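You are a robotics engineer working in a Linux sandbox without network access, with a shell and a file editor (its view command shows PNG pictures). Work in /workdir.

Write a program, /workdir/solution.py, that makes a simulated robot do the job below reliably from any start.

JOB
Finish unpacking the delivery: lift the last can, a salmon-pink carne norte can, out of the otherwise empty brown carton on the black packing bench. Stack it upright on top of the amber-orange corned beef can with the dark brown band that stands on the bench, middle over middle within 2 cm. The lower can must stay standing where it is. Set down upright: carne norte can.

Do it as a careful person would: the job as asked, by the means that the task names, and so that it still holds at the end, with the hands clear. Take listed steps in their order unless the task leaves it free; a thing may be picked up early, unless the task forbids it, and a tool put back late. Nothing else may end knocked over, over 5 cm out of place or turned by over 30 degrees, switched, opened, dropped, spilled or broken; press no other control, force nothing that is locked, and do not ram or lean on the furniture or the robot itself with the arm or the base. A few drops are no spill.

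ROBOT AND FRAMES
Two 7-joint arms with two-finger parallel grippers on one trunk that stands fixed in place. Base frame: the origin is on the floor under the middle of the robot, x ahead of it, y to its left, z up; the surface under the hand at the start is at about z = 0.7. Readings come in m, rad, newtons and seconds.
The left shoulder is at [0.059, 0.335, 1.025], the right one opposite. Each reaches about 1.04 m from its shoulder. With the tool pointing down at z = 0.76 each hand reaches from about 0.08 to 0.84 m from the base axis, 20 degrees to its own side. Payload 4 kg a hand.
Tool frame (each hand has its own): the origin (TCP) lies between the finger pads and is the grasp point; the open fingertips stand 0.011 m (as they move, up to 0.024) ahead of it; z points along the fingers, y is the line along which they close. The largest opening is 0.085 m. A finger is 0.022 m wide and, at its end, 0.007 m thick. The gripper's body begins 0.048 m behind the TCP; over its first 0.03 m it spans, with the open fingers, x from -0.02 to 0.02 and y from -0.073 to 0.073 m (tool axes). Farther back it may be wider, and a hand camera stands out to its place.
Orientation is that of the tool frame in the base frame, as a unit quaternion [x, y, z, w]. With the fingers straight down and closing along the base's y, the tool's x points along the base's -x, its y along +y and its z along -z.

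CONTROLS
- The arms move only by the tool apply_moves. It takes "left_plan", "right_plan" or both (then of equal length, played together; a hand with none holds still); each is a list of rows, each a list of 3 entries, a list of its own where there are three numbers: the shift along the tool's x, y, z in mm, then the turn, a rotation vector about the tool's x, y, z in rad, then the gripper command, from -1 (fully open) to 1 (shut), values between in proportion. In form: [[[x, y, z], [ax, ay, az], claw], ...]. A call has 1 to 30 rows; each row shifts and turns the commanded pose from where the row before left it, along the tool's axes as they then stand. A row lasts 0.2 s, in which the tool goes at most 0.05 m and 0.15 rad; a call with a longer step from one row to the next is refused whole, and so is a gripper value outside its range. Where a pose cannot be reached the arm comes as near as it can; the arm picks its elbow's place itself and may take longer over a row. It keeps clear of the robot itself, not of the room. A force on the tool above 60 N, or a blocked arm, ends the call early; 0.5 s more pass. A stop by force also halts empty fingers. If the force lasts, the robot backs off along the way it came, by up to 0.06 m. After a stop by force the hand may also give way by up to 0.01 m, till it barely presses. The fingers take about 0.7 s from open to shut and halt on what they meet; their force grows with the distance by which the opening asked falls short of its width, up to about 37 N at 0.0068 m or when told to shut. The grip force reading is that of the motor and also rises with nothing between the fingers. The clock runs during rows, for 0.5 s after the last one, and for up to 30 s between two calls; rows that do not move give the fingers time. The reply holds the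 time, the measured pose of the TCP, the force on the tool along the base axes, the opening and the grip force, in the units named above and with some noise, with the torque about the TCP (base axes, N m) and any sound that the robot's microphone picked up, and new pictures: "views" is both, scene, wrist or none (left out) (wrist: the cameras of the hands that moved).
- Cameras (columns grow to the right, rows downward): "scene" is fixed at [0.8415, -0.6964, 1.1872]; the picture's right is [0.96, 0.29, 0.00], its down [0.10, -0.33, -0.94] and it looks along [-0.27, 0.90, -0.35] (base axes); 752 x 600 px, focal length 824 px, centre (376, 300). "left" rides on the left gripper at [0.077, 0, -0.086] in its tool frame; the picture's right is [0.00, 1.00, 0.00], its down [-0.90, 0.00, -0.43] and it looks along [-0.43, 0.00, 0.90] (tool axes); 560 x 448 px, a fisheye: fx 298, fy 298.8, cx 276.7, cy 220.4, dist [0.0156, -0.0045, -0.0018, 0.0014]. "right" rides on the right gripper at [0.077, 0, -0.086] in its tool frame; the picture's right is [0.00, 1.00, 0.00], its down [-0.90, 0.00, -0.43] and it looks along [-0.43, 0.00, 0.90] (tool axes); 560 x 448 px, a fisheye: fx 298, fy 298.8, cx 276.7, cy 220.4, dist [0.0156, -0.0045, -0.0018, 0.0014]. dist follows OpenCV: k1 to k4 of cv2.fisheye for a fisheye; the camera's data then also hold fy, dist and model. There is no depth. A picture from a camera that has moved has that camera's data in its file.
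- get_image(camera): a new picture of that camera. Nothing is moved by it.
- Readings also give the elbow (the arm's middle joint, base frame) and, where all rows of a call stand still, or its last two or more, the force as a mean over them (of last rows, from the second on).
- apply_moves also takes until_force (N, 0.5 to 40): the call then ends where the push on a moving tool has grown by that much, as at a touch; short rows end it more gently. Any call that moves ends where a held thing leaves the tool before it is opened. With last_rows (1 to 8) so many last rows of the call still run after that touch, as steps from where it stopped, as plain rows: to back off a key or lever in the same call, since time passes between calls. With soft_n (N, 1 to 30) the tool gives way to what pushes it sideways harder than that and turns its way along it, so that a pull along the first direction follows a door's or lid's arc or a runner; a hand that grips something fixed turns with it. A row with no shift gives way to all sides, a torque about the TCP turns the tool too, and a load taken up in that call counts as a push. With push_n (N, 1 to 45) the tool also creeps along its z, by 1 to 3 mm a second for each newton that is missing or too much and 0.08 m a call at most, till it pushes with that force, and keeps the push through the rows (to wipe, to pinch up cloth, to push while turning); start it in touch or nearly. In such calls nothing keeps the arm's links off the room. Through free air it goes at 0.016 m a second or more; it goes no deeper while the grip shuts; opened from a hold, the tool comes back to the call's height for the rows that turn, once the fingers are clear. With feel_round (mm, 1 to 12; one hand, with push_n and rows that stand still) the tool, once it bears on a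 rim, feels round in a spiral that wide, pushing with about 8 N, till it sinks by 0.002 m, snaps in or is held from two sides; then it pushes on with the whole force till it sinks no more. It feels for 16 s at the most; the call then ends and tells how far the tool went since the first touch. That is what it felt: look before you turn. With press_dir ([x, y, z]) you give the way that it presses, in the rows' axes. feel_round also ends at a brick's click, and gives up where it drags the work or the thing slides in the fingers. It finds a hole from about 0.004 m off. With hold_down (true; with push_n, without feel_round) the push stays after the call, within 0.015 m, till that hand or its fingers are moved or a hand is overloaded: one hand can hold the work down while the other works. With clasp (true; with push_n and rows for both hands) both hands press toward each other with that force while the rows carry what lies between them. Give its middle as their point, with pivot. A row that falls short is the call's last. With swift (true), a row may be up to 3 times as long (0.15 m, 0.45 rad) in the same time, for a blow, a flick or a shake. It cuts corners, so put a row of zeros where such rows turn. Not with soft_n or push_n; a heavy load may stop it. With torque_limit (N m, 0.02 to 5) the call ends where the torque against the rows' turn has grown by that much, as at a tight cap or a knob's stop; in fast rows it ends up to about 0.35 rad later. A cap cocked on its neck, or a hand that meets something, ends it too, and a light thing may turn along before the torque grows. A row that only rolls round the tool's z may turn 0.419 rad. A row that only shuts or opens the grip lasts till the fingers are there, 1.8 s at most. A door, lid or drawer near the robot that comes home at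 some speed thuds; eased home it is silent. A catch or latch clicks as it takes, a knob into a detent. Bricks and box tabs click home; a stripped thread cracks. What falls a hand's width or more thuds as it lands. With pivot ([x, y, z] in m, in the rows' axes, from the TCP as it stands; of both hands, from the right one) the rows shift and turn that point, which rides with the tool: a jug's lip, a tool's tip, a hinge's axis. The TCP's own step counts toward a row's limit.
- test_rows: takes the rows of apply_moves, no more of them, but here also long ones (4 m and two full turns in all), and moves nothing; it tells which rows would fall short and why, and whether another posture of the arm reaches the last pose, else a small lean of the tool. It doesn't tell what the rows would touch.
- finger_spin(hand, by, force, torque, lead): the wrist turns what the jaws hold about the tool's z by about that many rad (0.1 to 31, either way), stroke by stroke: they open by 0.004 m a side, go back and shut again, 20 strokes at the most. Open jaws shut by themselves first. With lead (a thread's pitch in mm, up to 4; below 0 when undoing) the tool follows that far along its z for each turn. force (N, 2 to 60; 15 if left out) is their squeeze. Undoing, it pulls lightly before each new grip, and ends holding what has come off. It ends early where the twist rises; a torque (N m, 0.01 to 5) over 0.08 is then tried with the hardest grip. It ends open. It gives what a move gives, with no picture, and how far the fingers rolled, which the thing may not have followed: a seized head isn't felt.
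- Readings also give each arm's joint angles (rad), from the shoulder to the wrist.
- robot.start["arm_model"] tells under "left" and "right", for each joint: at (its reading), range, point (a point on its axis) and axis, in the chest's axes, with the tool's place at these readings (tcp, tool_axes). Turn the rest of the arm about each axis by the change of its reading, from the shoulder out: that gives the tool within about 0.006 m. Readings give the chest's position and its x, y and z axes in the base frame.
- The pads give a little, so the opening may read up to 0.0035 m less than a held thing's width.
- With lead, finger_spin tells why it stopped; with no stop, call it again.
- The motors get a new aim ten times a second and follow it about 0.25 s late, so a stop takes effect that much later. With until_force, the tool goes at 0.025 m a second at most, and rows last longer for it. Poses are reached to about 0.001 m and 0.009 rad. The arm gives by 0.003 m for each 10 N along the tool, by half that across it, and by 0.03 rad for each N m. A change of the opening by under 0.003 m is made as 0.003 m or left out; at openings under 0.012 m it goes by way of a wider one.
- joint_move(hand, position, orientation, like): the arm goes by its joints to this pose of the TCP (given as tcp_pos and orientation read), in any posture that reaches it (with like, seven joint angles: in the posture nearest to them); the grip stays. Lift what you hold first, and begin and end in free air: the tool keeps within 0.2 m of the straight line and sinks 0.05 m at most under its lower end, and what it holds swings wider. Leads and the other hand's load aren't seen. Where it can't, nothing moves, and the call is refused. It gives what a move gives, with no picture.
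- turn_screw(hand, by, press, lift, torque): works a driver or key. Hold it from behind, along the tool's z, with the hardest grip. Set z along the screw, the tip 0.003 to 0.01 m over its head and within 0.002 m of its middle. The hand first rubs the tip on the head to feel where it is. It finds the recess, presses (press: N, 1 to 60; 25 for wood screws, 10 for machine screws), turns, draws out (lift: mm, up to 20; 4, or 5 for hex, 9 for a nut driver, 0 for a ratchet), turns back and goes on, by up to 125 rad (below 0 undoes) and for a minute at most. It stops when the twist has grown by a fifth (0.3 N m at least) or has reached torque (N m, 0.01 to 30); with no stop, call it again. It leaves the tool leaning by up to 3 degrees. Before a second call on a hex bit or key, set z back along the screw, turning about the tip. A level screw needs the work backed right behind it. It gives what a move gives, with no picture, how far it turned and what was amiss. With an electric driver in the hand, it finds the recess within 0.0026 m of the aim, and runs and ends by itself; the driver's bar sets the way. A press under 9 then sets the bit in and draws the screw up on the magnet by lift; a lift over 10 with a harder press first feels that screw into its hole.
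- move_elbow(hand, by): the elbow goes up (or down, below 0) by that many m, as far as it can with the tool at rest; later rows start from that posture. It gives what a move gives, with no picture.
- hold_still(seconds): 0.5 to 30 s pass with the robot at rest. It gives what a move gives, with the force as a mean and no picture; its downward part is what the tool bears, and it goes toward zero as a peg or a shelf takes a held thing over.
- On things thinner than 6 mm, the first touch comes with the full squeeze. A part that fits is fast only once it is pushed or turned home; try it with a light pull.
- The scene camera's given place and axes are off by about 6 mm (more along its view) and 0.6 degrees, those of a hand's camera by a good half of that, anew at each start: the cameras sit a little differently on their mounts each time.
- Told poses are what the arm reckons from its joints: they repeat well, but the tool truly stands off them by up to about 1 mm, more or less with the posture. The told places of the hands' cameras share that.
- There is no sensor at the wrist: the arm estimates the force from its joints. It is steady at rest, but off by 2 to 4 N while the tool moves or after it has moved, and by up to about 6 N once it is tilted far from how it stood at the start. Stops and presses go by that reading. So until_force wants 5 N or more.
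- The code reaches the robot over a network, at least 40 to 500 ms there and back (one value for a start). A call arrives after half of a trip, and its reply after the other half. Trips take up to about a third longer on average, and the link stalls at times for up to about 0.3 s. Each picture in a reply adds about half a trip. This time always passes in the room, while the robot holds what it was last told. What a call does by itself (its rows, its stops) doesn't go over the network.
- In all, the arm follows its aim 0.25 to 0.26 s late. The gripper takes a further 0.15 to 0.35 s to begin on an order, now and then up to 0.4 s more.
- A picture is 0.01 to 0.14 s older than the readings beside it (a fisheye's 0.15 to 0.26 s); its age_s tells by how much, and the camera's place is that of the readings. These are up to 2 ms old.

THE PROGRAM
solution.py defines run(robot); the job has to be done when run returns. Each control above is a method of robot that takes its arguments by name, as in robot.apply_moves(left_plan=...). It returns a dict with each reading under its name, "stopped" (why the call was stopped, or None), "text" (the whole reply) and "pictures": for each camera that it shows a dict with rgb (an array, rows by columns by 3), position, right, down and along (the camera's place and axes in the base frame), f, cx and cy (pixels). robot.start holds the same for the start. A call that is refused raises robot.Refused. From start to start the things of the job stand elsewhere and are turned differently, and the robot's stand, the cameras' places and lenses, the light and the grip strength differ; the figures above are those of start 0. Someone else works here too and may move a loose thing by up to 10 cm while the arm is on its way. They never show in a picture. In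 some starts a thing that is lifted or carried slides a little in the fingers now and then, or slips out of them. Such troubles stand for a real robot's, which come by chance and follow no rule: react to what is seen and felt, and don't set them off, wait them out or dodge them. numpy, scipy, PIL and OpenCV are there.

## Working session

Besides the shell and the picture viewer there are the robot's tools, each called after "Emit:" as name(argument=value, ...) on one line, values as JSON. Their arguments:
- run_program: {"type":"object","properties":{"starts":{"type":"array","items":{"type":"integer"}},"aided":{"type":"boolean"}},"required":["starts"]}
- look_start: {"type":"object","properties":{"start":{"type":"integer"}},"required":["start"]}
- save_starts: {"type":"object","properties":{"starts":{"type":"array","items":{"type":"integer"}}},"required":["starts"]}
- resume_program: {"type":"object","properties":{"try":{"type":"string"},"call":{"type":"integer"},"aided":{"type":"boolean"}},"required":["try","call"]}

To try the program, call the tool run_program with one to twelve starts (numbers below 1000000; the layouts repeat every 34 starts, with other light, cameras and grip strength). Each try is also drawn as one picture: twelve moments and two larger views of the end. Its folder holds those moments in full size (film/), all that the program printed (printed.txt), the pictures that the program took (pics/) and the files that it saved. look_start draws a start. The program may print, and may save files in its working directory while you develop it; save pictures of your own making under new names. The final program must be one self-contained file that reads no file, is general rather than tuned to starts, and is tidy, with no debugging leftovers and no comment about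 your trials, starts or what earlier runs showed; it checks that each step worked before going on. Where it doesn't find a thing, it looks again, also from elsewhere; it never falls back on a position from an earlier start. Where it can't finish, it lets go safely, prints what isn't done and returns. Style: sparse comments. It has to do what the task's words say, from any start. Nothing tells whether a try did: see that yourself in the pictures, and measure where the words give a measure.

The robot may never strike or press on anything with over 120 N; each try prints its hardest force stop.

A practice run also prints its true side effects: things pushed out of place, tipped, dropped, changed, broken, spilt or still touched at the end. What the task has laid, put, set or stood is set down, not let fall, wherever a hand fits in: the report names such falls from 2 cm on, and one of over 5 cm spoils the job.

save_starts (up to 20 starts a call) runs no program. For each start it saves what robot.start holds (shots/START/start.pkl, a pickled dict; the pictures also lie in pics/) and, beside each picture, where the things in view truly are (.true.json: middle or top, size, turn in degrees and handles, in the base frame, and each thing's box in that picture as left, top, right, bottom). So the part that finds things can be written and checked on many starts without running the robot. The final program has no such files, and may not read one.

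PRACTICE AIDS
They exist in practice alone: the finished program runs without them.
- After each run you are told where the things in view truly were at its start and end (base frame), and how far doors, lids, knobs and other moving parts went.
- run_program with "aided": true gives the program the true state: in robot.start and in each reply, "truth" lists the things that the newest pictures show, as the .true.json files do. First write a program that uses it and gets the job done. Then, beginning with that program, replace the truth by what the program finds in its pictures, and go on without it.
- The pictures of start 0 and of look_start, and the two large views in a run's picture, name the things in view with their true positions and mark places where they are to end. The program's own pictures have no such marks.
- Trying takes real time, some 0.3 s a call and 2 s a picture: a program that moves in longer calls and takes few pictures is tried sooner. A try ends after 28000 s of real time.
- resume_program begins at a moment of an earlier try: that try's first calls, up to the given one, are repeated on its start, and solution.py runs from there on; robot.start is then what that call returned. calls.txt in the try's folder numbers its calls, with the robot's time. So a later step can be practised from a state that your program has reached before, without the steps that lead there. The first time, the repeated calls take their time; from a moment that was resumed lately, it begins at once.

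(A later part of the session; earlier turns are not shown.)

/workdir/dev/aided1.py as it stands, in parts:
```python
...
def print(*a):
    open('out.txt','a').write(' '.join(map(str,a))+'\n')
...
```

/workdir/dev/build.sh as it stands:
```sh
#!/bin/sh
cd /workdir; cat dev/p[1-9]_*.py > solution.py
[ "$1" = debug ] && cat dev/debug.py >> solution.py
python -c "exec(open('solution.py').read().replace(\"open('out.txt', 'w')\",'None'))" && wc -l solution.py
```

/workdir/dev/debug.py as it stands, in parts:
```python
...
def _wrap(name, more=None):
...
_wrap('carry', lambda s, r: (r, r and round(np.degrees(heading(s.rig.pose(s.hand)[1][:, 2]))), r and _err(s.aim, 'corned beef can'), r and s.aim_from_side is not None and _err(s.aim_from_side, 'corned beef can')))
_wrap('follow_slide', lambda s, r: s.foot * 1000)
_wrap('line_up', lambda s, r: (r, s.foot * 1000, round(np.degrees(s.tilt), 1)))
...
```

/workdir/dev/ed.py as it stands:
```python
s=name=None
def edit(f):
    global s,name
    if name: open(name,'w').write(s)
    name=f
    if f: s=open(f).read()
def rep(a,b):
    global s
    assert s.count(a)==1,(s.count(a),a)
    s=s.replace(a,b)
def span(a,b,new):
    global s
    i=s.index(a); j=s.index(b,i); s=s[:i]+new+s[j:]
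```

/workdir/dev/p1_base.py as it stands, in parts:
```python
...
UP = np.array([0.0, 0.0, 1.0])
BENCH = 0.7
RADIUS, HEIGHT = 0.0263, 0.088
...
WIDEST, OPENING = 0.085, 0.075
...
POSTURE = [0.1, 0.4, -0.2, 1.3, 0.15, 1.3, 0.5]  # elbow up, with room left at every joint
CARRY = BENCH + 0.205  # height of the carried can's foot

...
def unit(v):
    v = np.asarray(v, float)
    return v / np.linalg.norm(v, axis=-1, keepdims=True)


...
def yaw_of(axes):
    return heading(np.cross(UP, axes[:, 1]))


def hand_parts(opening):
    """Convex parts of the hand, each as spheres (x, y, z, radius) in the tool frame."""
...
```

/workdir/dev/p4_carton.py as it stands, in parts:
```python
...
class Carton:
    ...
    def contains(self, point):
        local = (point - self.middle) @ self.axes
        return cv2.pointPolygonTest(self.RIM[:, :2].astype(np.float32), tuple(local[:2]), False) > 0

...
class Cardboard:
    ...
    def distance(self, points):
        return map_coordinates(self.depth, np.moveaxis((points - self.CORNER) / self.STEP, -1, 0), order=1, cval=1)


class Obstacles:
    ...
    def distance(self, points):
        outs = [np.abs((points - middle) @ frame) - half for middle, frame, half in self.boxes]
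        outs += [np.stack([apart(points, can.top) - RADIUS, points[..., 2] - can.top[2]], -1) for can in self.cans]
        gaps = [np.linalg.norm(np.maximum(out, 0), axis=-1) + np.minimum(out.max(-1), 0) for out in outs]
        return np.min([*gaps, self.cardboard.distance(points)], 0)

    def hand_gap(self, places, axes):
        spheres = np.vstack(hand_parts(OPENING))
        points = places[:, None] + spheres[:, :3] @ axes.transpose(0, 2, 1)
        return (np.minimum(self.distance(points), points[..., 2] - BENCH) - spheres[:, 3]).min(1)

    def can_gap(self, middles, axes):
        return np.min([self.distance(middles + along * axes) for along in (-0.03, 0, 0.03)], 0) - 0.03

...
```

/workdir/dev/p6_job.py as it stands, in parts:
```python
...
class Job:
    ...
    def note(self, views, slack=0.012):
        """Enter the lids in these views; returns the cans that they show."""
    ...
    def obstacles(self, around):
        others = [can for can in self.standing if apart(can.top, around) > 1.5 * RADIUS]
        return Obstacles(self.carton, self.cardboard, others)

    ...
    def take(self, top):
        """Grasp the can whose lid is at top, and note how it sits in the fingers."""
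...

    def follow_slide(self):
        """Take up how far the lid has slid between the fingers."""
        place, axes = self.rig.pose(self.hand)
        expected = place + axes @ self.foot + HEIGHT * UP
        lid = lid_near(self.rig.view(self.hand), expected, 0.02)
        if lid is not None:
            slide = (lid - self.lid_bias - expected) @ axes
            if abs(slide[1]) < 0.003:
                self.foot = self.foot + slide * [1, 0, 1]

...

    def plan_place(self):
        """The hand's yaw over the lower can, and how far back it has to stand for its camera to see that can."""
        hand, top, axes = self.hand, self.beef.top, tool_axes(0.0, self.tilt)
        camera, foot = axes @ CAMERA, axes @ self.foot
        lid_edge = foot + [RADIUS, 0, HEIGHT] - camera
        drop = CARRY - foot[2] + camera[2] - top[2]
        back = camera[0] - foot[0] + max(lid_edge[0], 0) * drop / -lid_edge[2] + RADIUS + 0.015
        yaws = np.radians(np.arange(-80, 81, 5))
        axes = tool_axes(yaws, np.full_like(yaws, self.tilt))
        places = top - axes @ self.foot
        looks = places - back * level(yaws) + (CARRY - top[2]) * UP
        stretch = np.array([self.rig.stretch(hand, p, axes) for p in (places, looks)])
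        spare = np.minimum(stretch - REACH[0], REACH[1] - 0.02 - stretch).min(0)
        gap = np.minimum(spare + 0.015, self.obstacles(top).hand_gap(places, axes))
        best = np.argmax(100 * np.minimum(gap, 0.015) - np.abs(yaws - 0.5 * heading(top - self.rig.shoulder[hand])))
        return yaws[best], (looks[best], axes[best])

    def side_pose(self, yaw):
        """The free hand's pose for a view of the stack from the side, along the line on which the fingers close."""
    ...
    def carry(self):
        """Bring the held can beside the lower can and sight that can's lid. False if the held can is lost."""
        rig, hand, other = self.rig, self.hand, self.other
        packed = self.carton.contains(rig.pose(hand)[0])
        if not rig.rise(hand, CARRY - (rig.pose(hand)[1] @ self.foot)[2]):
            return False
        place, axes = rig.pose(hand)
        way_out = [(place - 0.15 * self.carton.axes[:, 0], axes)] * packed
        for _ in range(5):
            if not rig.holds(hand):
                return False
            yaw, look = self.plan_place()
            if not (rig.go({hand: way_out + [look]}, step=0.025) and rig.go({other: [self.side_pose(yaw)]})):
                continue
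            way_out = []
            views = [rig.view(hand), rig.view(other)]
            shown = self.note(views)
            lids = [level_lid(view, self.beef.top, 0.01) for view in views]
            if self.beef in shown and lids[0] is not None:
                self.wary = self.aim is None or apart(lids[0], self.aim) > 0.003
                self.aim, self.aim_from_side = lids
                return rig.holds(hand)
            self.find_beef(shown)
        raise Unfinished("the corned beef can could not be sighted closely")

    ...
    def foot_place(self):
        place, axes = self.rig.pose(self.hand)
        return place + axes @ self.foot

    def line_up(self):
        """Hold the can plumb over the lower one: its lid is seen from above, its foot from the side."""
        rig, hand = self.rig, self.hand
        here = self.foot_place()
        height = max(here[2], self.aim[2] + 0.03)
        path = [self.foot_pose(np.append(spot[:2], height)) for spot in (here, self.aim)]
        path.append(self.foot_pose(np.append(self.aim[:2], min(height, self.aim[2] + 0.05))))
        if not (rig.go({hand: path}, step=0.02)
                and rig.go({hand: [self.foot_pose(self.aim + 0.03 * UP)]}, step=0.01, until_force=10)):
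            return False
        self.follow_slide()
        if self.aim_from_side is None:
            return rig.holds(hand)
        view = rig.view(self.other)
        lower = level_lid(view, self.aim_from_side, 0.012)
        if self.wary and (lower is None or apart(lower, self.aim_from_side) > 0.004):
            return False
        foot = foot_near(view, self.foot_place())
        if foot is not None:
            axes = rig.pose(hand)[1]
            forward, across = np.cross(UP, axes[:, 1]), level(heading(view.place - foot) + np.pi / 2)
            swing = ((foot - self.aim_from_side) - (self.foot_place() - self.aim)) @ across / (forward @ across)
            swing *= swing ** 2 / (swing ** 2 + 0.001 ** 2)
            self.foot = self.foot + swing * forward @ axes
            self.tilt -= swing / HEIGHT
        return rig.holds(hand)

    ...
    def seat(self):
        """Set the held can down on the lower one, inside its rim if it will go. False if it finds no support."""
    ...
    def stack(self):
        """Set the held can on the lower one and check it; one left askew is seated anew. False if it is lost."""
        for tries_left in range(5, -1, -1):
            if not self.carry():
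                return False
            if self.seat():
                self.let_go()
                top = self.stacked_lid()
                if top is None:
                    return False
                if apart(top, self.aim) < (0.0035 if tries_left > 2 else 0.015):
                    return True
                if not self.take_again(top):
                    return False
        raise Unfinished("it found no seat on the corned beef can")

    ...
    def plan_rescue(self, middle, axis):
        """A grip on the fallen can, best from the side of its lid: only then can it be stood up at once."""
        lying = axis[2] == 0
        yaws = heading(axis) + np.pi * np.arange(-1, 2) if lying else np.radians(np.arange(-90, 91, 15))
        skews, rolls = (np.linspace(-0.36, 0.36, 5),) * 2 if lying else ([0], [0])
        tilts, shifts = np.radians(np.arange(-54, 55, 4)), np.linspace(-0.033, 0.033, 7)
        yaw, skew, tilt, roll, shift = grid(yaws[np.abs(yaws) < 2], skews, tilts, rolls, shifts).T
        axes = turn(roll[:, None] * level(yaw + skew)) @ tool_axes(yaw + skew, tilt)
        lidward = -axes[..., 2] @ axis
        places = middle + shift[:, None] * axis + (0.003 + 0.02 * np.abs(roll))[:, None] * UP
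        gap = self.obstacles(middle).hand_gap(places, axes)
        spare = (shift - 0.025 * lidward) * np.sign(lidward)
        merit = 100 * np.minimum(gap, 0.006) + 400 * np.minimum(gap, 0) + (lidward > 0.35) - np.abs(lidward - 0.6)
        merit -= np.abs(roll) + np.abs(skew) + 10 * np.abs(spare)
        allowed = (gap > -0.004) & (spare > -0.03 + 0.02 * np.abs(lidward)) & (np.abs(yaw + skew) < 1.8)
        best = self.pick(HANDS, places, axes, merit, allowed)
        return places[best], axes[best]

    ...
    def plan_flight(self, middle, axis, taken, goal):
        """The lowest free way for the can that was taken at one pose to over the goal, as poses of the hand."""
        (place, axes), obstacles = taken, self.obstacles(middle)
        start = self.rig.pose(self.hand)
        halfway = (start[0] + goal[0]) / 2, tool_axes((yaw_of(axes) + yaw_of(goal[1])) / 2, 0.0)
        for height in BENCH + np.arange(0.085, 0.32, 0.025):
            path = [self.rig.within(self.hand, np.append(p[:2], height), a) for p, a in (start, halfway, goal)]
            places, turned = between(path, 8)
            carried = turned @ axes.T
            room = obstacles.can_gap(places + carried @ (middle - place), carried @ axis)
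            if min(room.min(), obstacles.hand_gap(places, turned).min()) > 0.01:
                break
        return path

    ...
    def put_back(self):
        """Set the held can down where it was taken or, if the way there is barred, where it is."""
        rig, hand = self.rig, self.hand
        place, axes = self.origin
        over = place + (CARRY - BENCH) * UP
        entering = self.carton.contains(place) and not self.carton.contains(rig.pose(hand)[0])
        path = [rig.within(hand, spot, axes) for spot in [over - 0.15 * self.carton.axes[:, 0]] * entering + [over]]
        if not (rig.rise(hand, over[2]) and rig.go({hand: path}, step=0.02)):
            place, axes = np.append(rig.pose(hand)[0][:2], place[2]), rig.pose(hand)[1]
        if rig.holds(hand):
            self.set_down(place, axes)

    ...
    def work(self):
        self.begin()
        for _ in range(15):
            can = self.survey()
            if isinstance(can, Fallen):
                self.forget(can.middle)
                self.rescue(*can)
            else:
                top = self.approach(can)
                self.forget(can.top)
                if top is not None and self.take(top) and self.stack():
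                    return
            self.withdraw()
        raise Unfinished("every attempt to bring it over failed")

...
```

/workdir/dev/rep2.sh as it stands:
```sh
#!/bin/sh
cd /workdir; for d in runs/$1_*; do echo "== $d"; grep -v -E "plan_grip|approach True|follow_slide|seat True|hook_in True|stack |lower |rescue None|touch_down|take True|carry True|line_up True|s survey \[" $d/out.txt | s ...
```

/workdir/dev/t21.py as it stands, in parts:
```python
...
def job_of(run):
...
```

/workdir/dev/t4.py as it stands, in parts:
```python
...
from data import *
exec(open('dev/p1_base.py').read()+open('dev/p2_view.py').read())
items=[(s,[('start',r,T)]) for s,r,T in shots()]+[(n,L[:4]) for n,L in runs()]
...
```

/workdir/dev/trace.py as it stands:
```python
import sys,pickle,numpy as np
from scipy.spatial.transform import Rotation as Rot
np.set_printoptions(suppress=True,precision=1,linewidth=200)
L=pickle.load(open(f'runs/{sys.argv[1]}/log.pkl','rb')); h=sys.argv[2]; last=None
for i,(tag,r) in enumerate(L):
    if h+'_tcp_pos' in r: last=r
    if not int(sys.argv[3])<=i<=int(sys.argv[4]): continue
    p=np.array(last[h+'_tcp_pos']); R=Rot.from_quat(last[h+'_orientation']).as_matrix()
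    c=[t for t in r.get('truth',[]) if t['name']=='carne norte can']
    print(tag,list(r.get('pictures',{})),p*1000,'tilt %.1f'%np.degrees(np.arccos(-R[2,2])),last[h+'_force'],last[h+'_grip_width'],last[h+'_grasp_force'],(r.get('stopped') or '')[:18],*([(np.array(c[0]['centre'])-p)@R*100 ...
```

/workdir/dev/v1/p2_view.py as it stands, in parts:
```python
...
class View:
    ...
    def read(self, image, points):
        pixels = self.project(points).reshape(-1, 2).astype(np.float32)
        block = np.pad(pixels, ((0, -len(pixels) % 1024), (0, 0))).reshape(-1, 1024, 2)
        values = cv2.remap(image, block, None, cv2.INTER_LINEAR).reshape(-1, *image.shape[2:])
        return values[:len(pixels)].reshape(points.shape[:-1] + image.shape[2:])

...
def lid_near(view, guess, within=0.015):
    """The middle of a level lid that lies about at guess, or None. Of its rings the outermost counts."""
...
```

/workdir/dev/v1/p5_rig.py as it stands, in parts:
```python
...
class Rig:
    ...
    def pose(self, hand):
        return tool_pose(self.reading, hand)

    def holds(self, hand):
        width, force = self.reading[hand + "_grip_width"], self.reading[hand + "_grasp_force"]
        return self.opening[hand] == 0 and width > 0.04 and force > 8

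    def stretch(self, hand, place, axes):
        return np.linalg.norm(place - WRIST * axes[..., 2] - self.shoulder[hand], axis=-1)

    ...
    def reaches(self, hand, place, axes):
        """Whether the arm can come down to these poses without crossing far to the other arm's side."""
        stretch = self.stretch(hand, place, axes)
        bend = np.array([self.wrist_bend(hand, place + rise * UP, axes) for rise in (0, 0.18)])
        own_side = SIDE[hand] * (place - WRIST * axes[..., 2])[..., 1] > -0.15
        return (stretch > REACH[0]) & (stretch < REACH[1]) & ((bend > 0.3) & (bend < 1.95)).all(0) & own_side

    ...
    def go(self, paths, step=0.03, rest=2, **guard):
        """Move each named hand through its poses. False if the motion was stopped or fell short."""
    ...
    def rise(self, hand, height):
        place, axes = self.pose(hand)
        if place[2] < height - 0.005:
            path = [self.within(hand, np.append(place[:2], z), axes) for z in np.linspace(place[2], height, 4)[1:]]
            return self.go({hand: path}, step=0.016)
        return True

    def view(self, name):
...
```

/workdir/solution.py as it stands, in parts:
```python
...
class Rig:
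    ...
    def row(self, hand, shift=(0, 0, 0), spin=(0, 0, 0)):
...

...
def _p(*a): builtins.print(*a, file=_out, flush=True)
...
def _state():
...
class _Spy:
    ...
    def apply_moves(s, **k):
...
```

```bash
cd /workdir; cat > /tmp/e.py <<'EOF'
exec(open('dev/ed.py').read())
edit('dev/p1_base.py')
rep("CARRY = BENCH + 0.205  # height of the carried can's foot","CARRY, CROSS = BENCH + 0.205, BENCH + 0.228  # height of the carried can's foot over the bench, and over the carton")
edit('dev/p6_job.py')
span("    def follow_slide(","    def plan_place(",'''    def follow_slide(self, view):
        """Take up how far the lid has slid between the fingers."""
        place, axes = self.rig.pose(self.hand)
        expected = self.foot_place() + HEIGHT * UP
        lids = (lid_near(view, expected - sag * UP, 0.02) for sag in (0, 0.02, 0.04))
        lid = next((lid for lid in lids if lid is not None), None)
        if lid is not None:
            slide = (lid - self.lid_bias - expected) @ axes
            if abs(slide[1]) < 0.003 + 0.1 * np.linalg.norm(slide):
                self.foot = self.foot + slide * [1, 0, 1]

    # Carrying it

    def raise_foot(self, height):
        rig, hand = self.rig, self.hand
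        return rig.rise(hand, height - (rig.pose(hand)[1] @ self.foot)[2]) and rig.holds(hand)

    def lift(self):
        """Raise the held can and bring it clear of the carton. False if it is lost or hangs only by its rim."""
        rig, hand = self.rig, self.hand
        packed = self.carton.contains(self.foot_place())
        if not self.raise_foot(CROSS if packed else CARRY):
            return False
        self.follow_slide(rig.view(hand))
        place, axes = rig.pose(hand)
        if self.foot_place()[2] + HEIGHT < place[2] - 0.005:
            return False
        return not packed or rig.go({hand: [(place - 0.13 * self.carton.axes[:, 0], axes)]}, step=0.025, rest=0)

''')
span("        packed = self.carton.contains(rig.pose(hand)[0])\n        if not rig.rise","            shown = self.note(views)",'''        for _ in range(5):
            if not self.raise_foot(CARRY - 0.01):
                return False
            yaw, look = self.plan_place()
            if not (rig.go({hand: [look]}, step=0.025) and rig.go({other: [self.side_pose(yaw)]})):
                continue
            views = [rig.view(hand), rig.view(other)]
''')
rep("""                self.aim, self.aim_from_side = lids
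""","""                self.aim, self.aim_from_side = lids
                self.follow_slide(views[0])
""")
rep("        self.follow_slide()\n","        self.follow_slide(rig.view(hand))\n")
rep("            if self.seat():\n","            if self.seat() or not self.rig.holds(self.hand):\n")
rep("over = place + (CARRY - BENCH) * UP","over = place + (CROSS - BENCH) * UP")
rep("[over - 0.15 * self","[over - 0.13 * self")
rep("self.take(top) and self.stack():","self.take(top) and self.lift() and self.stack():")
edit('dev/debug.py')
rep("_wrap('follow_slide', lambda s, r: s.foot * 1000)","_wrap('follow_slide', lambda s, r, *a: s.foot * 1000); _wrap('lift', lambda s, r: (r, s.foot * 1000))")
edit(None)
EOF
python /tmp/e.py; sh dev/build.sh debug; cat > dev/t24.py <<'EOF'
exec(open('dev/t21.py').read().split("if __name__=='__main__':\n  ims")[0])
names=sum([[n]*len(p) for n,p in zip('wrist body back cam bracket f1 l1 f2 l2'.split(),hand_parts(OPENING))],[])
for run,m,a in (('017_start2',[823,38,731],[1,-0.1,0]),('017_start7',[826,-132,731],[0.2,-1,0]),('017_start9',[817,20,731],[1,0.2,0])):
    job=job_of(run); job.standing=[c for c in job.standing if c is not job.carne]; m=np.array(m)/1000; a=unit(a)
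    def pick(hands,places,axes,merit,allowed):
        ob=job.obstacles(m); gap=ob.hand_gap(places,axes); ok=np.any([job.rig.reaches(h,places,axes) for h in hands],0)
        for mask in (ok,ok|True):
            b=np.argmax(np.where(mask,gap,-1)); sp=np.vstack(hand_parts(OPENING)); pts=places[b]+sp[:,:3]@axes[b].T; d=ob.distance(pts)-sp[:,3]
            print(run,'gap %.1f'%(gap[b]*1000),'yaw %d'%np.degrees(yaw_of(axes[b])),'z',axes[b][:,2].round(2),(places[b]-m).round(3),names[d.argmin()],((pts[d.argmin()]-job.carton.middle)@job.carton.axes).round(3),[round(float(job.rig.stretch(h,places[b],axes[b])),3) for h in hands])
        return 0
    job.pick=pick; job.plan_rescue(m,a)
EOF
python dev/t24.py
```

```text
1191 solution.py
017_start2 gap -1.8 yaw -5 z [ 0.36 -0.2  -0.91] [ 0.033 -0.003  0.007] back [-0.084  0.098  0.137] [0.727, 0.812]
017_start2 gap 7.8 yaw -26 z [ 0.09 -0.05 -0.99] [ 0.011 -0.001  0.003] back [-0.077  0.105  0.155] [0.799, 0.84]
017_start7 gap -7.2 yaw 90 z [ 0.17  0.18 -0.97] [-0.002  0.011  0.007] wrist [-0.041 -0.094  0.182] [0.876, 0.731]
017_start7 gap 1.6 yaw 121 z [-0.32 -0.16 -0.94] [ 0.004 -0.022  0.01 ] l1 [-0.062 -0.113  0.098] [0.975, 0.901]
017_start9 gap -4.7 yaw 0 z [ 0.31 -0.33 -0.89] [0.032 0.006 0.01 ] back [-0.084  0.048  0.145] [0.722, 0.834]
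017_start9 gap 7.7 yaw 31 z [ 0.1  -0.35 -0.93] [0.022 0.004 0.01 ] cam [0.081 0.099 0.122] [0.775, 0.884]
```

```bash
cd /workdir; cat > /tmp/e.py <<'EOF'
exec(open('dev/ed.py').read())
edit('dev/p6_job.py')
rep("allowed = (gap > -0.004) & (spare > -0.03 + 0.02 * np.abs(lidward)) & (np.abs(yaw + skew) < 1.8)","allowed = (gap > -0.01) & (np.abs(shift - 0.019 * lidward) < 0.041) & (np.abs(yaw + skew) < 1.8)")
edit(None)
EOF
python /tmp/e.py; cat > dev/exp_slip.py <<'EOF'

# ---- dev only: lets the can go once while it is drawn over the carton, to practise the recovery
_drops = [1]
_lift = Job.lift
def _lift2(self):
    if not _drops[0]: return _lift(self)
    _drops[0] -= 1
    rig, hand = self.rig, self.hand
    rng = np.random.default_rng(int(rig.reading['clock'] * 1000) + int(1e4 * self.beef.top[0]))
    if not self.raise_foot(CROSS): return False
    place, axes = rig.pose(hand)
    rows = rig.rows(hand, [(place - 0.13 * self.carton.axes[:, 0], axes)], 0.025)
    k = int(rng.integers(1, 3))
    rig.opening[hand] = OPENING
    for r in rows[k:]: r[2] = rig.row(hand)[2]
    rig.reading.update(rig.robot.apply_moves(**{hand + '_plan': rows[:k + 3]}))
    rig.go({hand: []}, rest=10)
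    _p('   DROPPED at row', k, 'of', len(rows), _state())
    return False
Job.lift = _lift2
EOF
sh dev/build.sh debug; cat dev/exp_slip.py >> solution.py
```

```text
1191 solution.py
```

Emit:
run_program(starts=[2,7,9,12], aided=true)

```text
start 2: the program ran to its end; ended at 251 s after 93 calls; force stops 0; side effects: none; picture: runs/018_start2/film.png
truly, at the start (base frame, m): carne norte can middle [0.883, -0.042, 0.748], turned -90.0 degrees; corned beef can middle [0.585, 0.124, 0.744], turned 100.0 degrees; tomato sardine can middle [0.56, -0.18, 0.744], turned -90.0 degrees; corn chip bag middle [0.698, 0.345, 0.887], turned 101.0 degrees; corn chip bag middle [0.696, 0.355, 0.846], turned 90.0 degrees; can carton front flap middle [0.744, -0.05, 0.833], turned to 252.0 degrees (shut 0.0, open 130.0); cheese puff bag middle [0.681, 0.438, 0.877], turned -97.0 degrees; snack carton right flap middle [0.762, 0.206, 0.843], turned to 184.0 degrees (shut 0.0, open 130.0); cracker bag middle [0.713, 0.37, 0.813], turned -76.0 degrees; snack carton front flap middle [0.616, 0.443, 0.792], turned to 250.0 degrees (shut 0.0, open 130.0); can carton left flap middle [0.838, 0.148, 0.904], turned to 118.0 degrees (shut 0.0, open 130.0); choco bite bag middle [0.714, 0.303, 0.751], turned -82.0 degrees; can carton right flap middle [0.867, -0.233, 0.838], turned to 232.0 degrees (shut 0.0, open 130.0); choco bite bag middle [0.843, 0.305, 0.876], turned -107.0 degrees; cheese puff bag middle [0.815, 0.346, 0.846], turned 85.0 degrees; wafer bag middle [0.684, 0.544, 0.896], turned -101.0 degrees
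truly, at the end (base frame, m): carne norte can middle [0.584, 0.123, 0.828], turned 21.0 degrees; corned beef can middle [0.585, 0.123, 0.744], turned 100.0 degrees; corn chip bag middle [0.698, 0.345, 0.887], turned 101.0 degrees; snack carton right flap middle [0.762, 0.206, 0.843], turned to 184.0 degrees (shut 0.0, open 130.0); corn chip bag middle [0.696, 0.355, 0.846], turned 90.0 degrees; cheese puff bag middle [0.681, 0.438, 0.877], turned -97.0 degrees; can carton left flap middle [0.843, 0.148, 0.904], turned to 118.2 degrees (shut 0.0, open 130.0); can carton front flap middle [0.749, -0.049, 0.833], turned to 253.5 degrees (shut 0.0, open 130.0); snack carton front flap middle [0.616, 0.443, 0.792], turned to 250.0 degrees (shut 0.0, open 130.0); cracker bag middle [0.713, 0.37, 0.813], turned -76.0 degrees; wafer bag middle [0.684, 0.544, 0.896], turned -101.0 degrees; mackerel can middle [0.515, 0.49, 0.744], turned -71.0 degrees; choco bite bag middle [0.843, 0.305, 0.876], turned -107.0 degrees; choco bite bag middle [0.714, 0.303, 0.751], turned -82.0 degrees; cheese puff bag middle [0.815, 0.346, 0.846], turned 85.0 degrees; milk candy bag middle [0.699, 0.552, 0.863], turned -14.0 degrees
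truly, parts that move: can carton front flap turns from 0 (shut) to 130 (open) degrees: 252 at the start, 252 to 253.5 on the way, 253.5 at the end; snack carton right flap turns from 0 (shut) to 130 (open) degrees: 184 at the start, 184 to 184 on the way, 184 at the end; snack carton front flap turns from 0 (shut) to 130 (open) degrees: 250 at the start, 250 to 250 on the way, 250 at the end; can carton left flap turns from 0 (shut) to 130 (open) degrees: 118 at the start, 118 to 118.2 on the way, 118.2 at the end; can carton right flap turns from 0 (shut) to 130 (open) degrees: 232 at the start, 232 to 232.1 on the way, 232.1 at the end; can carton back flap turns from 0 (shut) to 130 (open) degrees: 106 at the start, 106 to 107.3 on the way, 107.3 at the end
Done: the carne norte can stands on the corned beef can.

start 7: the program ran to its end; ended at 63 s after 28 calls; force stops 0; side effects: can top was dropped, not set down; picture: runs/018_start7/film.png
truly, at the start (base frame, m): carne norte can middle [0.883, -0.042, 0.748], turned -90.0 degrees; corned beef can middle [0.678, -0.131, 0.744], turned 109.0 degrees; corn chip bag middle [0.698, 0.345, 0.887], turned 101.0 degrees; tomato sardine can middle [0.56, -0.18, 0.744], turned -90.0 degrees; corn chip bag middle [0.696, 0.355, 0.846], turned 90.0 degrees; snack carton right flap middle [0.762, 0.206, 0.843], turned to 184.0 degrees (shut 0.0, open 130.0); cheese puff bag middle [0.681, 0.438, 0.877], turned -97.0 degrees; cracker bag middle [0.713, 0.37, 0.813], turned -76.0 degrees; can carton left flap middle [0.838, 0.148, 0.904], turned to 118.0 degrees (shut 0.0, open 130.0); snack carton front flap middle [0.616, 0.443, 0.792], turned to 250.0 degrees (shut 0.0, open 130.0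); can carton front flap middle [0.744, -0.05, 0.833], turned to 252.0 degrees (shut 0.0, open 130.0); choco bite bag middle [0.714, 0.303, 0.751], turned -82.0 degrees; choco bite bag middle [0.843, 0.305, 0.876], turned -107.0 degrees; cheese puff bag middle [0.815, 0.346, 0.846], turned 85.0 degrees; choco bite bag middle [0.703, 0.484, 0.839], turned 169.0 degrees; choco bite bag middle [0.824, 0.417, 0.912], turned 128.0 degrees
truly, at the end (base frame, m): carne norte can middle [0.805, -0.059, 0.748], turned -83.0 degrees; corned beef can middle [0.678, -0.131, 0.744], turned 109.0 degrees; corn chip bag middle [0.698, 0.345, 0.887], turned 101.0 degrees; can carton left flap middle [0.838, 0.148, 0.904], turned to 118.0 degrees (shut 0.0, open 130.0); snack carton right flap middle [0.762, 0.206, 0.843], turned to 184.0 degrees (shut 0.0, open 130.0); corn chip bag middle [0.696, 0.355, 0.846], turned 90.0 degrees; choco bite bag middle [0.843, 0.305, 0.876], turned -107.0 degrees; can carton front flap middle [0.744, -0.05, 0.833], turned to 252.0 degrees (shut 0.0, open 130.0); cheese puff bag middle [0.681, 0.438, 0.877], turned -97.0 degrees; choco bite bag middle [0.824, 0.417, 0.912], turned 128.0 degrees; cheese puff bag middle [0.815, 0.346, 0.846], turned 85.0 degrees; cracker bag middle [0.713, 0.37, 0.813], turned -76.0 degrees; can carton right flap middle [0.867, -0.233, 0.838], turned to 232.0 degrees (shut 0.0, open 130.0); tomato sardine can middle [0.56, -0.18, 0.744], turned -90.0 degrees; choco bite bag middle [0.714, 0.303, 0.751], turned -82.0 degrees; cassava chip bag middle [0.89, 0.371, 0.878], turned -45.0 degrees
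truly, parts that move: snack carton right flap turns from 0 (shut) to 130 (open) degrees: 184 at the start, 184 to 184 on the way, 184 at the end; can carton left flap turns from 0 (shut) to 130 (open) degrees: 118 at the start, 118 to 118 on the way, 118 at the end; snack carton front flap turns from 0 (shut) to 130 (open) degrees: 250 at the start, 250 to 250 on the way, 250 at the end; can carton front flap turns from 0 (shut) to 130 (open) degrees: 252 at the start, 252 to 252 on the way, 252 at the end; can carton right flap turns from 0 (shut) to 130 (open) degrees: 232 at the start, 232 to 232 on the way, 232 at the end; can carton back flap turns from 0 (shut) to 130 (open) degrees: 106 at the start, 106 to 106 on the way, 106 at the end
Not done: the carne norte can is not stacked, as no hand can get at it.

start 9: the program ran to its end; ended at 411 s after 118 calls; force stops 0; side effects: can top tipped; can top was dropped, not set down; picture: runs/018_start9/film.png
truly, at the start (base frame, m): carne norte can middle [0.883, 0.008, 0.748], turned -90.0 degrees; corned beef can middle [0.505, 0.03, 0.744], turned 9.0 degrees; tomato sardine can middle [0.56, -0.13, 0.744], turned -90.0 degrees; can carton front flap middle [0.744, 0.0, 0.833], turned to 252.0 degrees (shut 0.0, open 130.0); can carton right flap middle [0.867, -0.183, 0.838], turned to 232.0 degrees (shut 0.0, open 130.0); corn chip bag middle [0.698, 0.395, 0.887], turned 101.0 degrees; snack carton right flap middle [0.762, 0.256, 0.843], turned to 184.0 degrees (shut 0.0, open 130.0); corn chip bag middle [0.696, 0.405, 0.846], turned 90.0 degrees; can carton left flap middle [0.838, 0.198, 0.904], turned to 118.0 degrees (shut 0.0, open 130.0)
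truly, at the end (base frame, m): carne norte can middle [0.834, -0.056, 0.731], turned -160.0 degrees; corned beef can middle [0.505, 0.03, 0.744], turned 9.0 degrees; can carton left flap middle [0.838, 0.198, 0.904], turned to 118.1 degrees (shut 0.0, open 130.0); snack carton right flap middle [0.762, 0.256, 0.843], turned to 184.0 degrees (shut 0.0, open 130.0); corn chip bag middle [0.698, 0.395, 0.887], turned 101.0 degrees; corn chip bag middle [0.696, 0.405, 0.846], turned 90.0 degrees; choco bite bag middle [0.843, 0.355, 0.876], turned -107.0 degrees; can carton right flap middle [0.867, -0.183, 0.838], turned to 232.1 degrees (shut 0.0, open 130.0); can carton front flap middle [0.744, 0.0, 0.833], turned to 252.5 degrees (shut 0.0, open 130.0); cheese puff bag middle [0.815, 0.396, 0.846], turned 85.0 degrees; cheese puff bag middle [0.681, 0.488, 0.877], turned -97.0 degrees; cracker bag middle [0.713, 0.42, 0.813], turned -76.0 degrees; tomato sardine can middle [0.56, -0.13, 0.744], turned -90.0 degrees; choco bite bag middle [0.824, 0.467, 0.912], turned 128.0 degrees; large tuna can middle [1.018, 0.187, 1.037], turned -24.0 degrees; mackerel can middle [1.018, 0.243, 1.03], turned -42.0 degrees
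truly, parts that move: can carton front flap turns from 0 (shut) to 130 (open) degrees: 252 at the start, 252 to 252.5 on the way, 252.5 at the end; can carton right flap turns from 0 (shut) to 130 (open) degrees: 232 at the start, 232 to 232.1 on the way, 232.1 at the end; snack carton right flap turns from 0 (shut) to 130 (open) degrees: 184 at the start, 184 to 184 on the way, 184 at the end; can carton left flap turns from 0 (shut) to 130 (open) degrees: 118 at the start, 118 to 118.1 on the way, 118.1 at the end; snack carton front flap turns from 0 (shut) to 130 (open) degrees: 250 at the start, 250 to 250 on the way, 250 at the end; can carton back flap turns from 0 (shut) to 130 (open) degrees: 106 at the start, 106 to 106.1 on the way, 106.1 at the end
Not done: the carne norte can is not stacked, as no hand can get at it.

start 12: the program ran to its end; ended at 155 s after 58 calls; force stops 0; side effects: can top tipped; bench can was pushed out of place; carton was pushed out of place; can top was pushed out of place; picture: runs/018_start12/film.png
truly, at the start (base frame, m): carne norte can middle [0.883, -0.042, 0.748], turned -90.0 degrees; corned beef can middle [0.554, -0.036, 0.744], turned 37.0 degrees; snack carton right flap middle [0.762, 0.206, 0.843], turned to 184.0 degrees (shut 0.0, open 130.0); corn chip bag middle [0.698, 0.345, 0.887], turned 101.0 degrees; corn chip bag middle [0.696, 0.355, 0.846], turned 90.0 degrees; can carton left flap middle [0.838, 0.149, 0.904], turned to 118.0 degrees (shut 0.0, open 130.0); can carton front flap middle [0.744, -0.049, 0.833], turned to 252.0 degrees (shut 0.0, open 130.0); cracker bag middle [0.713, 0.371, 0.813], turned -76.0 degrees; cheese puff bag middle [0.681, 0.438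, 0.877], turned -97.0 degrees; tomato sardine can middle [0.56, -0.18, 0.744], turned -90.0 degrees; snack carton front flap middle [0.616, 0.443, 0.792], turned to 250.0 degrees (shut 0.0, open 130.0); choco bite bag middle [0.843, 0.306, 0.876], turned -107.0 degrees; cheese puff bag middle [0.815, 0.346, 0.846], turned 85.0 degrees; corn chip bag middle [0.823, 0.317, 0.779], turned -94.0 degrees; choco bite bag middle [0.824, 0.418, 0.912], turned 128.0 degrees; choco bite bag middle [0.702, 0.485, 0.839], turned 169.0 degrees
truly, at the end (base frame, m): carne norte can middle [0.481, 0.108, 0.748], turned -16.0 degrees; corned beef can middle [0.446, -0.045, 0.726], turned 103.0 degrees; cheese puff bag middle [0.681, 0.438, 0.877], turned -97.0 degrees; corn chip bag middle [0.699, 0.343, 0.887], turned 101.0 degrees; can carton left flap middle [0.519, 0.172, 0.904], turned to 118.2 degrees (shut 0.0, open 130.0); wafer bag middle [0.684, 0.544, 0.896], turned -102.0 degrees; corn chip bag middle [0.696, 0.355, 0.845], turned 90.0 degrees; snack carton front flap middle [0.616, 0.444, 0.792], turned to 250.0 degrees (shut 0.0, open 130.0); choco bite bag middle [0.702, 0.484, 0.838], turned 169.0 degrees; milk candy bag middle [0.699, 0.552, 0.863], turned -15.0 degrees; can carton right flap middle [0.622, -0.196, 0.838], turned to 232.1 degrees (shut 0.0, open 130.0); cracker bag middle [0.713, 0.371, 0.813], turned -76.0 degrees; choco bite bag middle [0.824, 0.417, 0.911], turned 128.0 degrees; mackerel can middle [0.515, 0.49, 0.744], turned -71.0 degrees; prawn cracker bag middle [0.715, 0.535, 0.803], turned 103.0 degrees; cheese puff bag middle [0.815, 0.345, 0.845], turned 86.0 degrees
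truly, parts that move: snack carton right flap turns from 0 (shut) to 130 (open) degrees: 184 at the start, 184 to 186.8 on the way, 186.8 at the end; can carton left flap turns from 0 (shut) to 130 (open) degrees: 118 at the start, 118 to 118.2 on the way, 118.2 at the end; can carton front flap turns from 0 (shut) to 130 (open) degrees: 252 at the start, 252 to 258 on the way, 258 at the end; snack carton front flap turns from 0 (shut) to 130 (open) degrees: 250 at the start, 250 to 250 on the way, 250 at the end; can carton right flap turns from 0 (shut) to 130 (open) degrees: 232 at the start, 232 to 232.1 on the way, 232.1 at the end; can carton back flap turns from 0 (shut) to 130 (open) degrees: 106 at the start, 106 to 107.8 on the way, 107.8 at the end
Not done: the carne norte can is not stacked, as no standing corned beef can is in sight.
```

```bash
cd /workdir; sh dev/rep2.sh 018 150
```

```text
== runs/018_start12
 DROPPED at row 2 of 6 [819 -48 731] t90
 28 68s survey 'FALLEN' [ 5. 2. -0.7] [1. 0.2 0. ] [-0.2 1.2 -0.3] 0.36 | [819 -48 731] t90
 28 68s plan_rescue 'right' [856.4 -39.7 740.5] 32 28 | [819 -48 731] t90
 34 100s plan_rest 'right' [491.2 102.7 735.8] 70 22 | [829 -45 733] t87
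 34 100s plan_flight 0.935 | [829 -45 733] t87
== runs/018_start2
 DROPPED at row 2 of 6 [829 -56 731] t90
 28 66s survey 'FALLEN' [ 4. 1. -0.7] [1. 0.2 0. ] [-0.4 -0.8 0.6] 0.35 | [829 -56 731] t90
 28 66s plan_rescue 'right' [865.3 -48.1 740.5] 33 32 | [829 -56 731] t90
 34 97s plan_rest 'right' [629.8 -64. 735.8] -80 26 | [836 -46 733] t89
 34 97s plan_flight 0.935 | [836 -46 733] t89
 47 135s survey 'FALLEN' [ 0. -2. -0.7] [-0.1 -1. 0. ] [-0.4 -0.8 0.6] 0.36 | [629 -22 727] t90
 47 135s plan_rescue 'right' [627.9 -34.9 729.3] 84 38 | [629 -22 727] t90
 52 161s plan_rest 'right' [624.7 -35. 755. ] -80 -52 | [630 -21 726] t90
 52 161s plan_flight 0.835 | [630 -21 726] t90
 74 219s lift True [-26. 0. 58.] | [624 -30 948] t0
 92 248s stacked_lid [ 0.1 0.1 84. ] | [584 123 828] t0
== runs/018_start7
 DROPPED at row 1 of 6 [805 -59 748] t0
== runs/018_start9
 DROPPED at row 1 of 6 [834 -55 731] t90
 28 71s survey 'FALLEN' [ 1. -2. -0.7] [ 0.3 -0.9 0. ] [-1.7 0.5 -0.9] 0.39 | [834 -55 731] t90
 28 71s plan_rescue 'left' [824.3 -25.8 736.9] -81 29 | [834 -55 731] t90
 38 108s survey 'FALLEN' [ 1. -3. -0.7] [ 0.3 -0.9 0. ] [-1.7 0.5 -1. ] 0.39 | [834 -55 731] t90
 38 108s plan_rescue 'left' [824.3 -26.8 736.9] -81 29 | [834 -55 731] t90
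 48 146s survey 'FALLEN' [ 1. -3. -0.7] [ 0.3 -0.9 0. ] [-1.7 0.4 -1. ] 0.38 | [834 -55 731] t90
 48 146s plan_rescue 'left' [824.3 -26.8 736.9] -81 29 | [834 -55 731] t90
 58 183s survey 'FALLEN' [ 1. -2. -0.7] [ 0.3 -0.9 0. ] [-1.7 0.4 -1. ] 0.39 | [834 -56 731] t90
 58 183s plan_rescue 'left' [824.3 -26.8 736.9] -81 29 | [834 -56 731] t90
 68 221s survey 'FALLEN' [ 1. -2. -0.7] [ 0.3 -0.9 0. ] [-1.7 0.4 -1. ] 0.39 | [834 -56 731] t90
 68 221s plan_rescue 'left' [824.3 -26.8 736.9] -81 29 | [834 -56 731] t90
 78 259s survey 'FALLEN' [ 1. -2. -0.7] [ 0.3 -0.9 0. ] [-1.7 0.4 -1. ] 0.39 | [834 -56 731] t90
 78 259s plan_rescue 'left' [824.3 -26.8 736.9] -81 29 | [834 -56 731] t90
 88 297s survey 'FALLEN' [ 1. -2. -0.7] [ 0.3 -0.9 0. ] [-1.6 0.4 -1. ] 0.39 | [834 -56 731] t90
 88 297s plan_rescue 'left' [824.3 -26.8 736.9] -81 29 | [834 -56 731] t90
 98 334s survey 'FALLEN' [ 1. -2. -0.7] [ 0.3 -0.9 0. ] [-1.6 0.4 -1. ] 0.39 | [834 -56 731] t90
 98 334s plan_rescue 'left' [824.3 -26.8 736.9] -81 29 | [834 -56 731] t90
108 372s survey 'FALLEN' [ 1. -2. -0.7] [ 0.3 -0.9 0. ] [-1.6 0.4 -1. ] 0.39 | [834 -56 731] t90
108 372s plan_rescue 'left' [824.3 -26.8 736.9] -81 29 | [834 -56 731] t90
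118 409s survey 'FALLEN' [ 0. -2. -0.7] [ 0.3 -0.9 0. ] [-1.6 0.4 -1. ] 0.39 | [834 -56 731] t90
```

```bash
cd /workdir; python dev/trace.py 018_start9 left 29 33 | cut -c1-150; grep -E "lower|stop|short" runs/018_start9/out.txt | head -3 | cut -c1-200; python dev/trace.py 018_start12 right 34 37 | cut -c1-150; cat > /tmp/e.py <<'EOF'
exec(open('dev/ed.py').read())
edit('dev/p6_job.py')
rep("""            room = obstacles.can_gap(places + carried @ (middle - place), carried @ axis)
            if min(room.min(), obstacles.hand_gap(places, turned).min()) > 0.01:
""","""            as_taken = obstacles.can_gap(places + carried @ (middle - place), carried @ axis)
            dangling = obstacles.can_gap(places - 0.06 * UP, UP)
            if np.min([as_taken, dangling, obstacles.hand_gap(places, turned)]) > 0.01:
""")
edit(None)
EOF
python /tmp/e.py; sh dev/build.sh debug
```

```text
move29 [] [ 660.6   51.  1019.9] tilt 0.3 [-0.5, -0.6, 0.0] 0.0752 0.2  [ 131. -157.  288.] 90
move30 [] [777.   -4.8 948.1] tilt 24.2 [-2.1, 0.8, -0.1] 0.0752 0.0  [-32.6 -17.1 227. ] 90
move31 [] [821.5 -24.4 864.7] tilt 31.8 [-2.2, -0.1, 1.7] 0.0752 0.9 stopped in row 26  [-39.2  16.5 131. ] 90
move32 [] [ 783.9  -13.5 1019.8] tilt 31.9 [-1.9, -0.3, 0.5] 0.0752 0.1  [-105.1   11.1  276.5] 90
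move33 [] [ 775.4  -10.4 1049.7] tilt 31.9 [-1.8, -0.5, -0.4] 0.0752 0.0  [-116.9    8.9  305.4] 90
   stop in lower call 31 row 26 (left hand): the force on the tool changed by as muc [([0.8215, -0.0244, 0.8647], [-2.2, -0.1, 1.7])]
 31    93s lower False | [834 -55 731] t90 b [505  30]
   stop in lower call 41 row 26 (left hand): the force on the tool changed by as muc [([0.8205, -0.0251, 0.8647], [-2.0, 0.9, 0.5])]
move34 [] [868.5 -39.9 744.8] tilt 36.2 [-1.5, -0.2, -0.9] 0.0568 31.6  [-39.8 -11.1  -4.1] 87
move35 [] [847.9 -43.6 933.9] tilt 36.0 [-0.8, 0.7, -1.3] 0.0532 27.5  [-32.7  -6.   41.6] 30
move36 [] [491.4 101.8 935.2] tilt 22.4 [-0.3, -0.2, -0.9] 0.0491 31.1  [-23.1   0.1  51.2] 18
move37 [] [491.9 102.9 858.9] tilt 22.3 [0.1, 0.3, 2.3] 0.0491 31.3 stopped in row 18  [-24.9   0.8  50.2] 15
1192 solution.py
```

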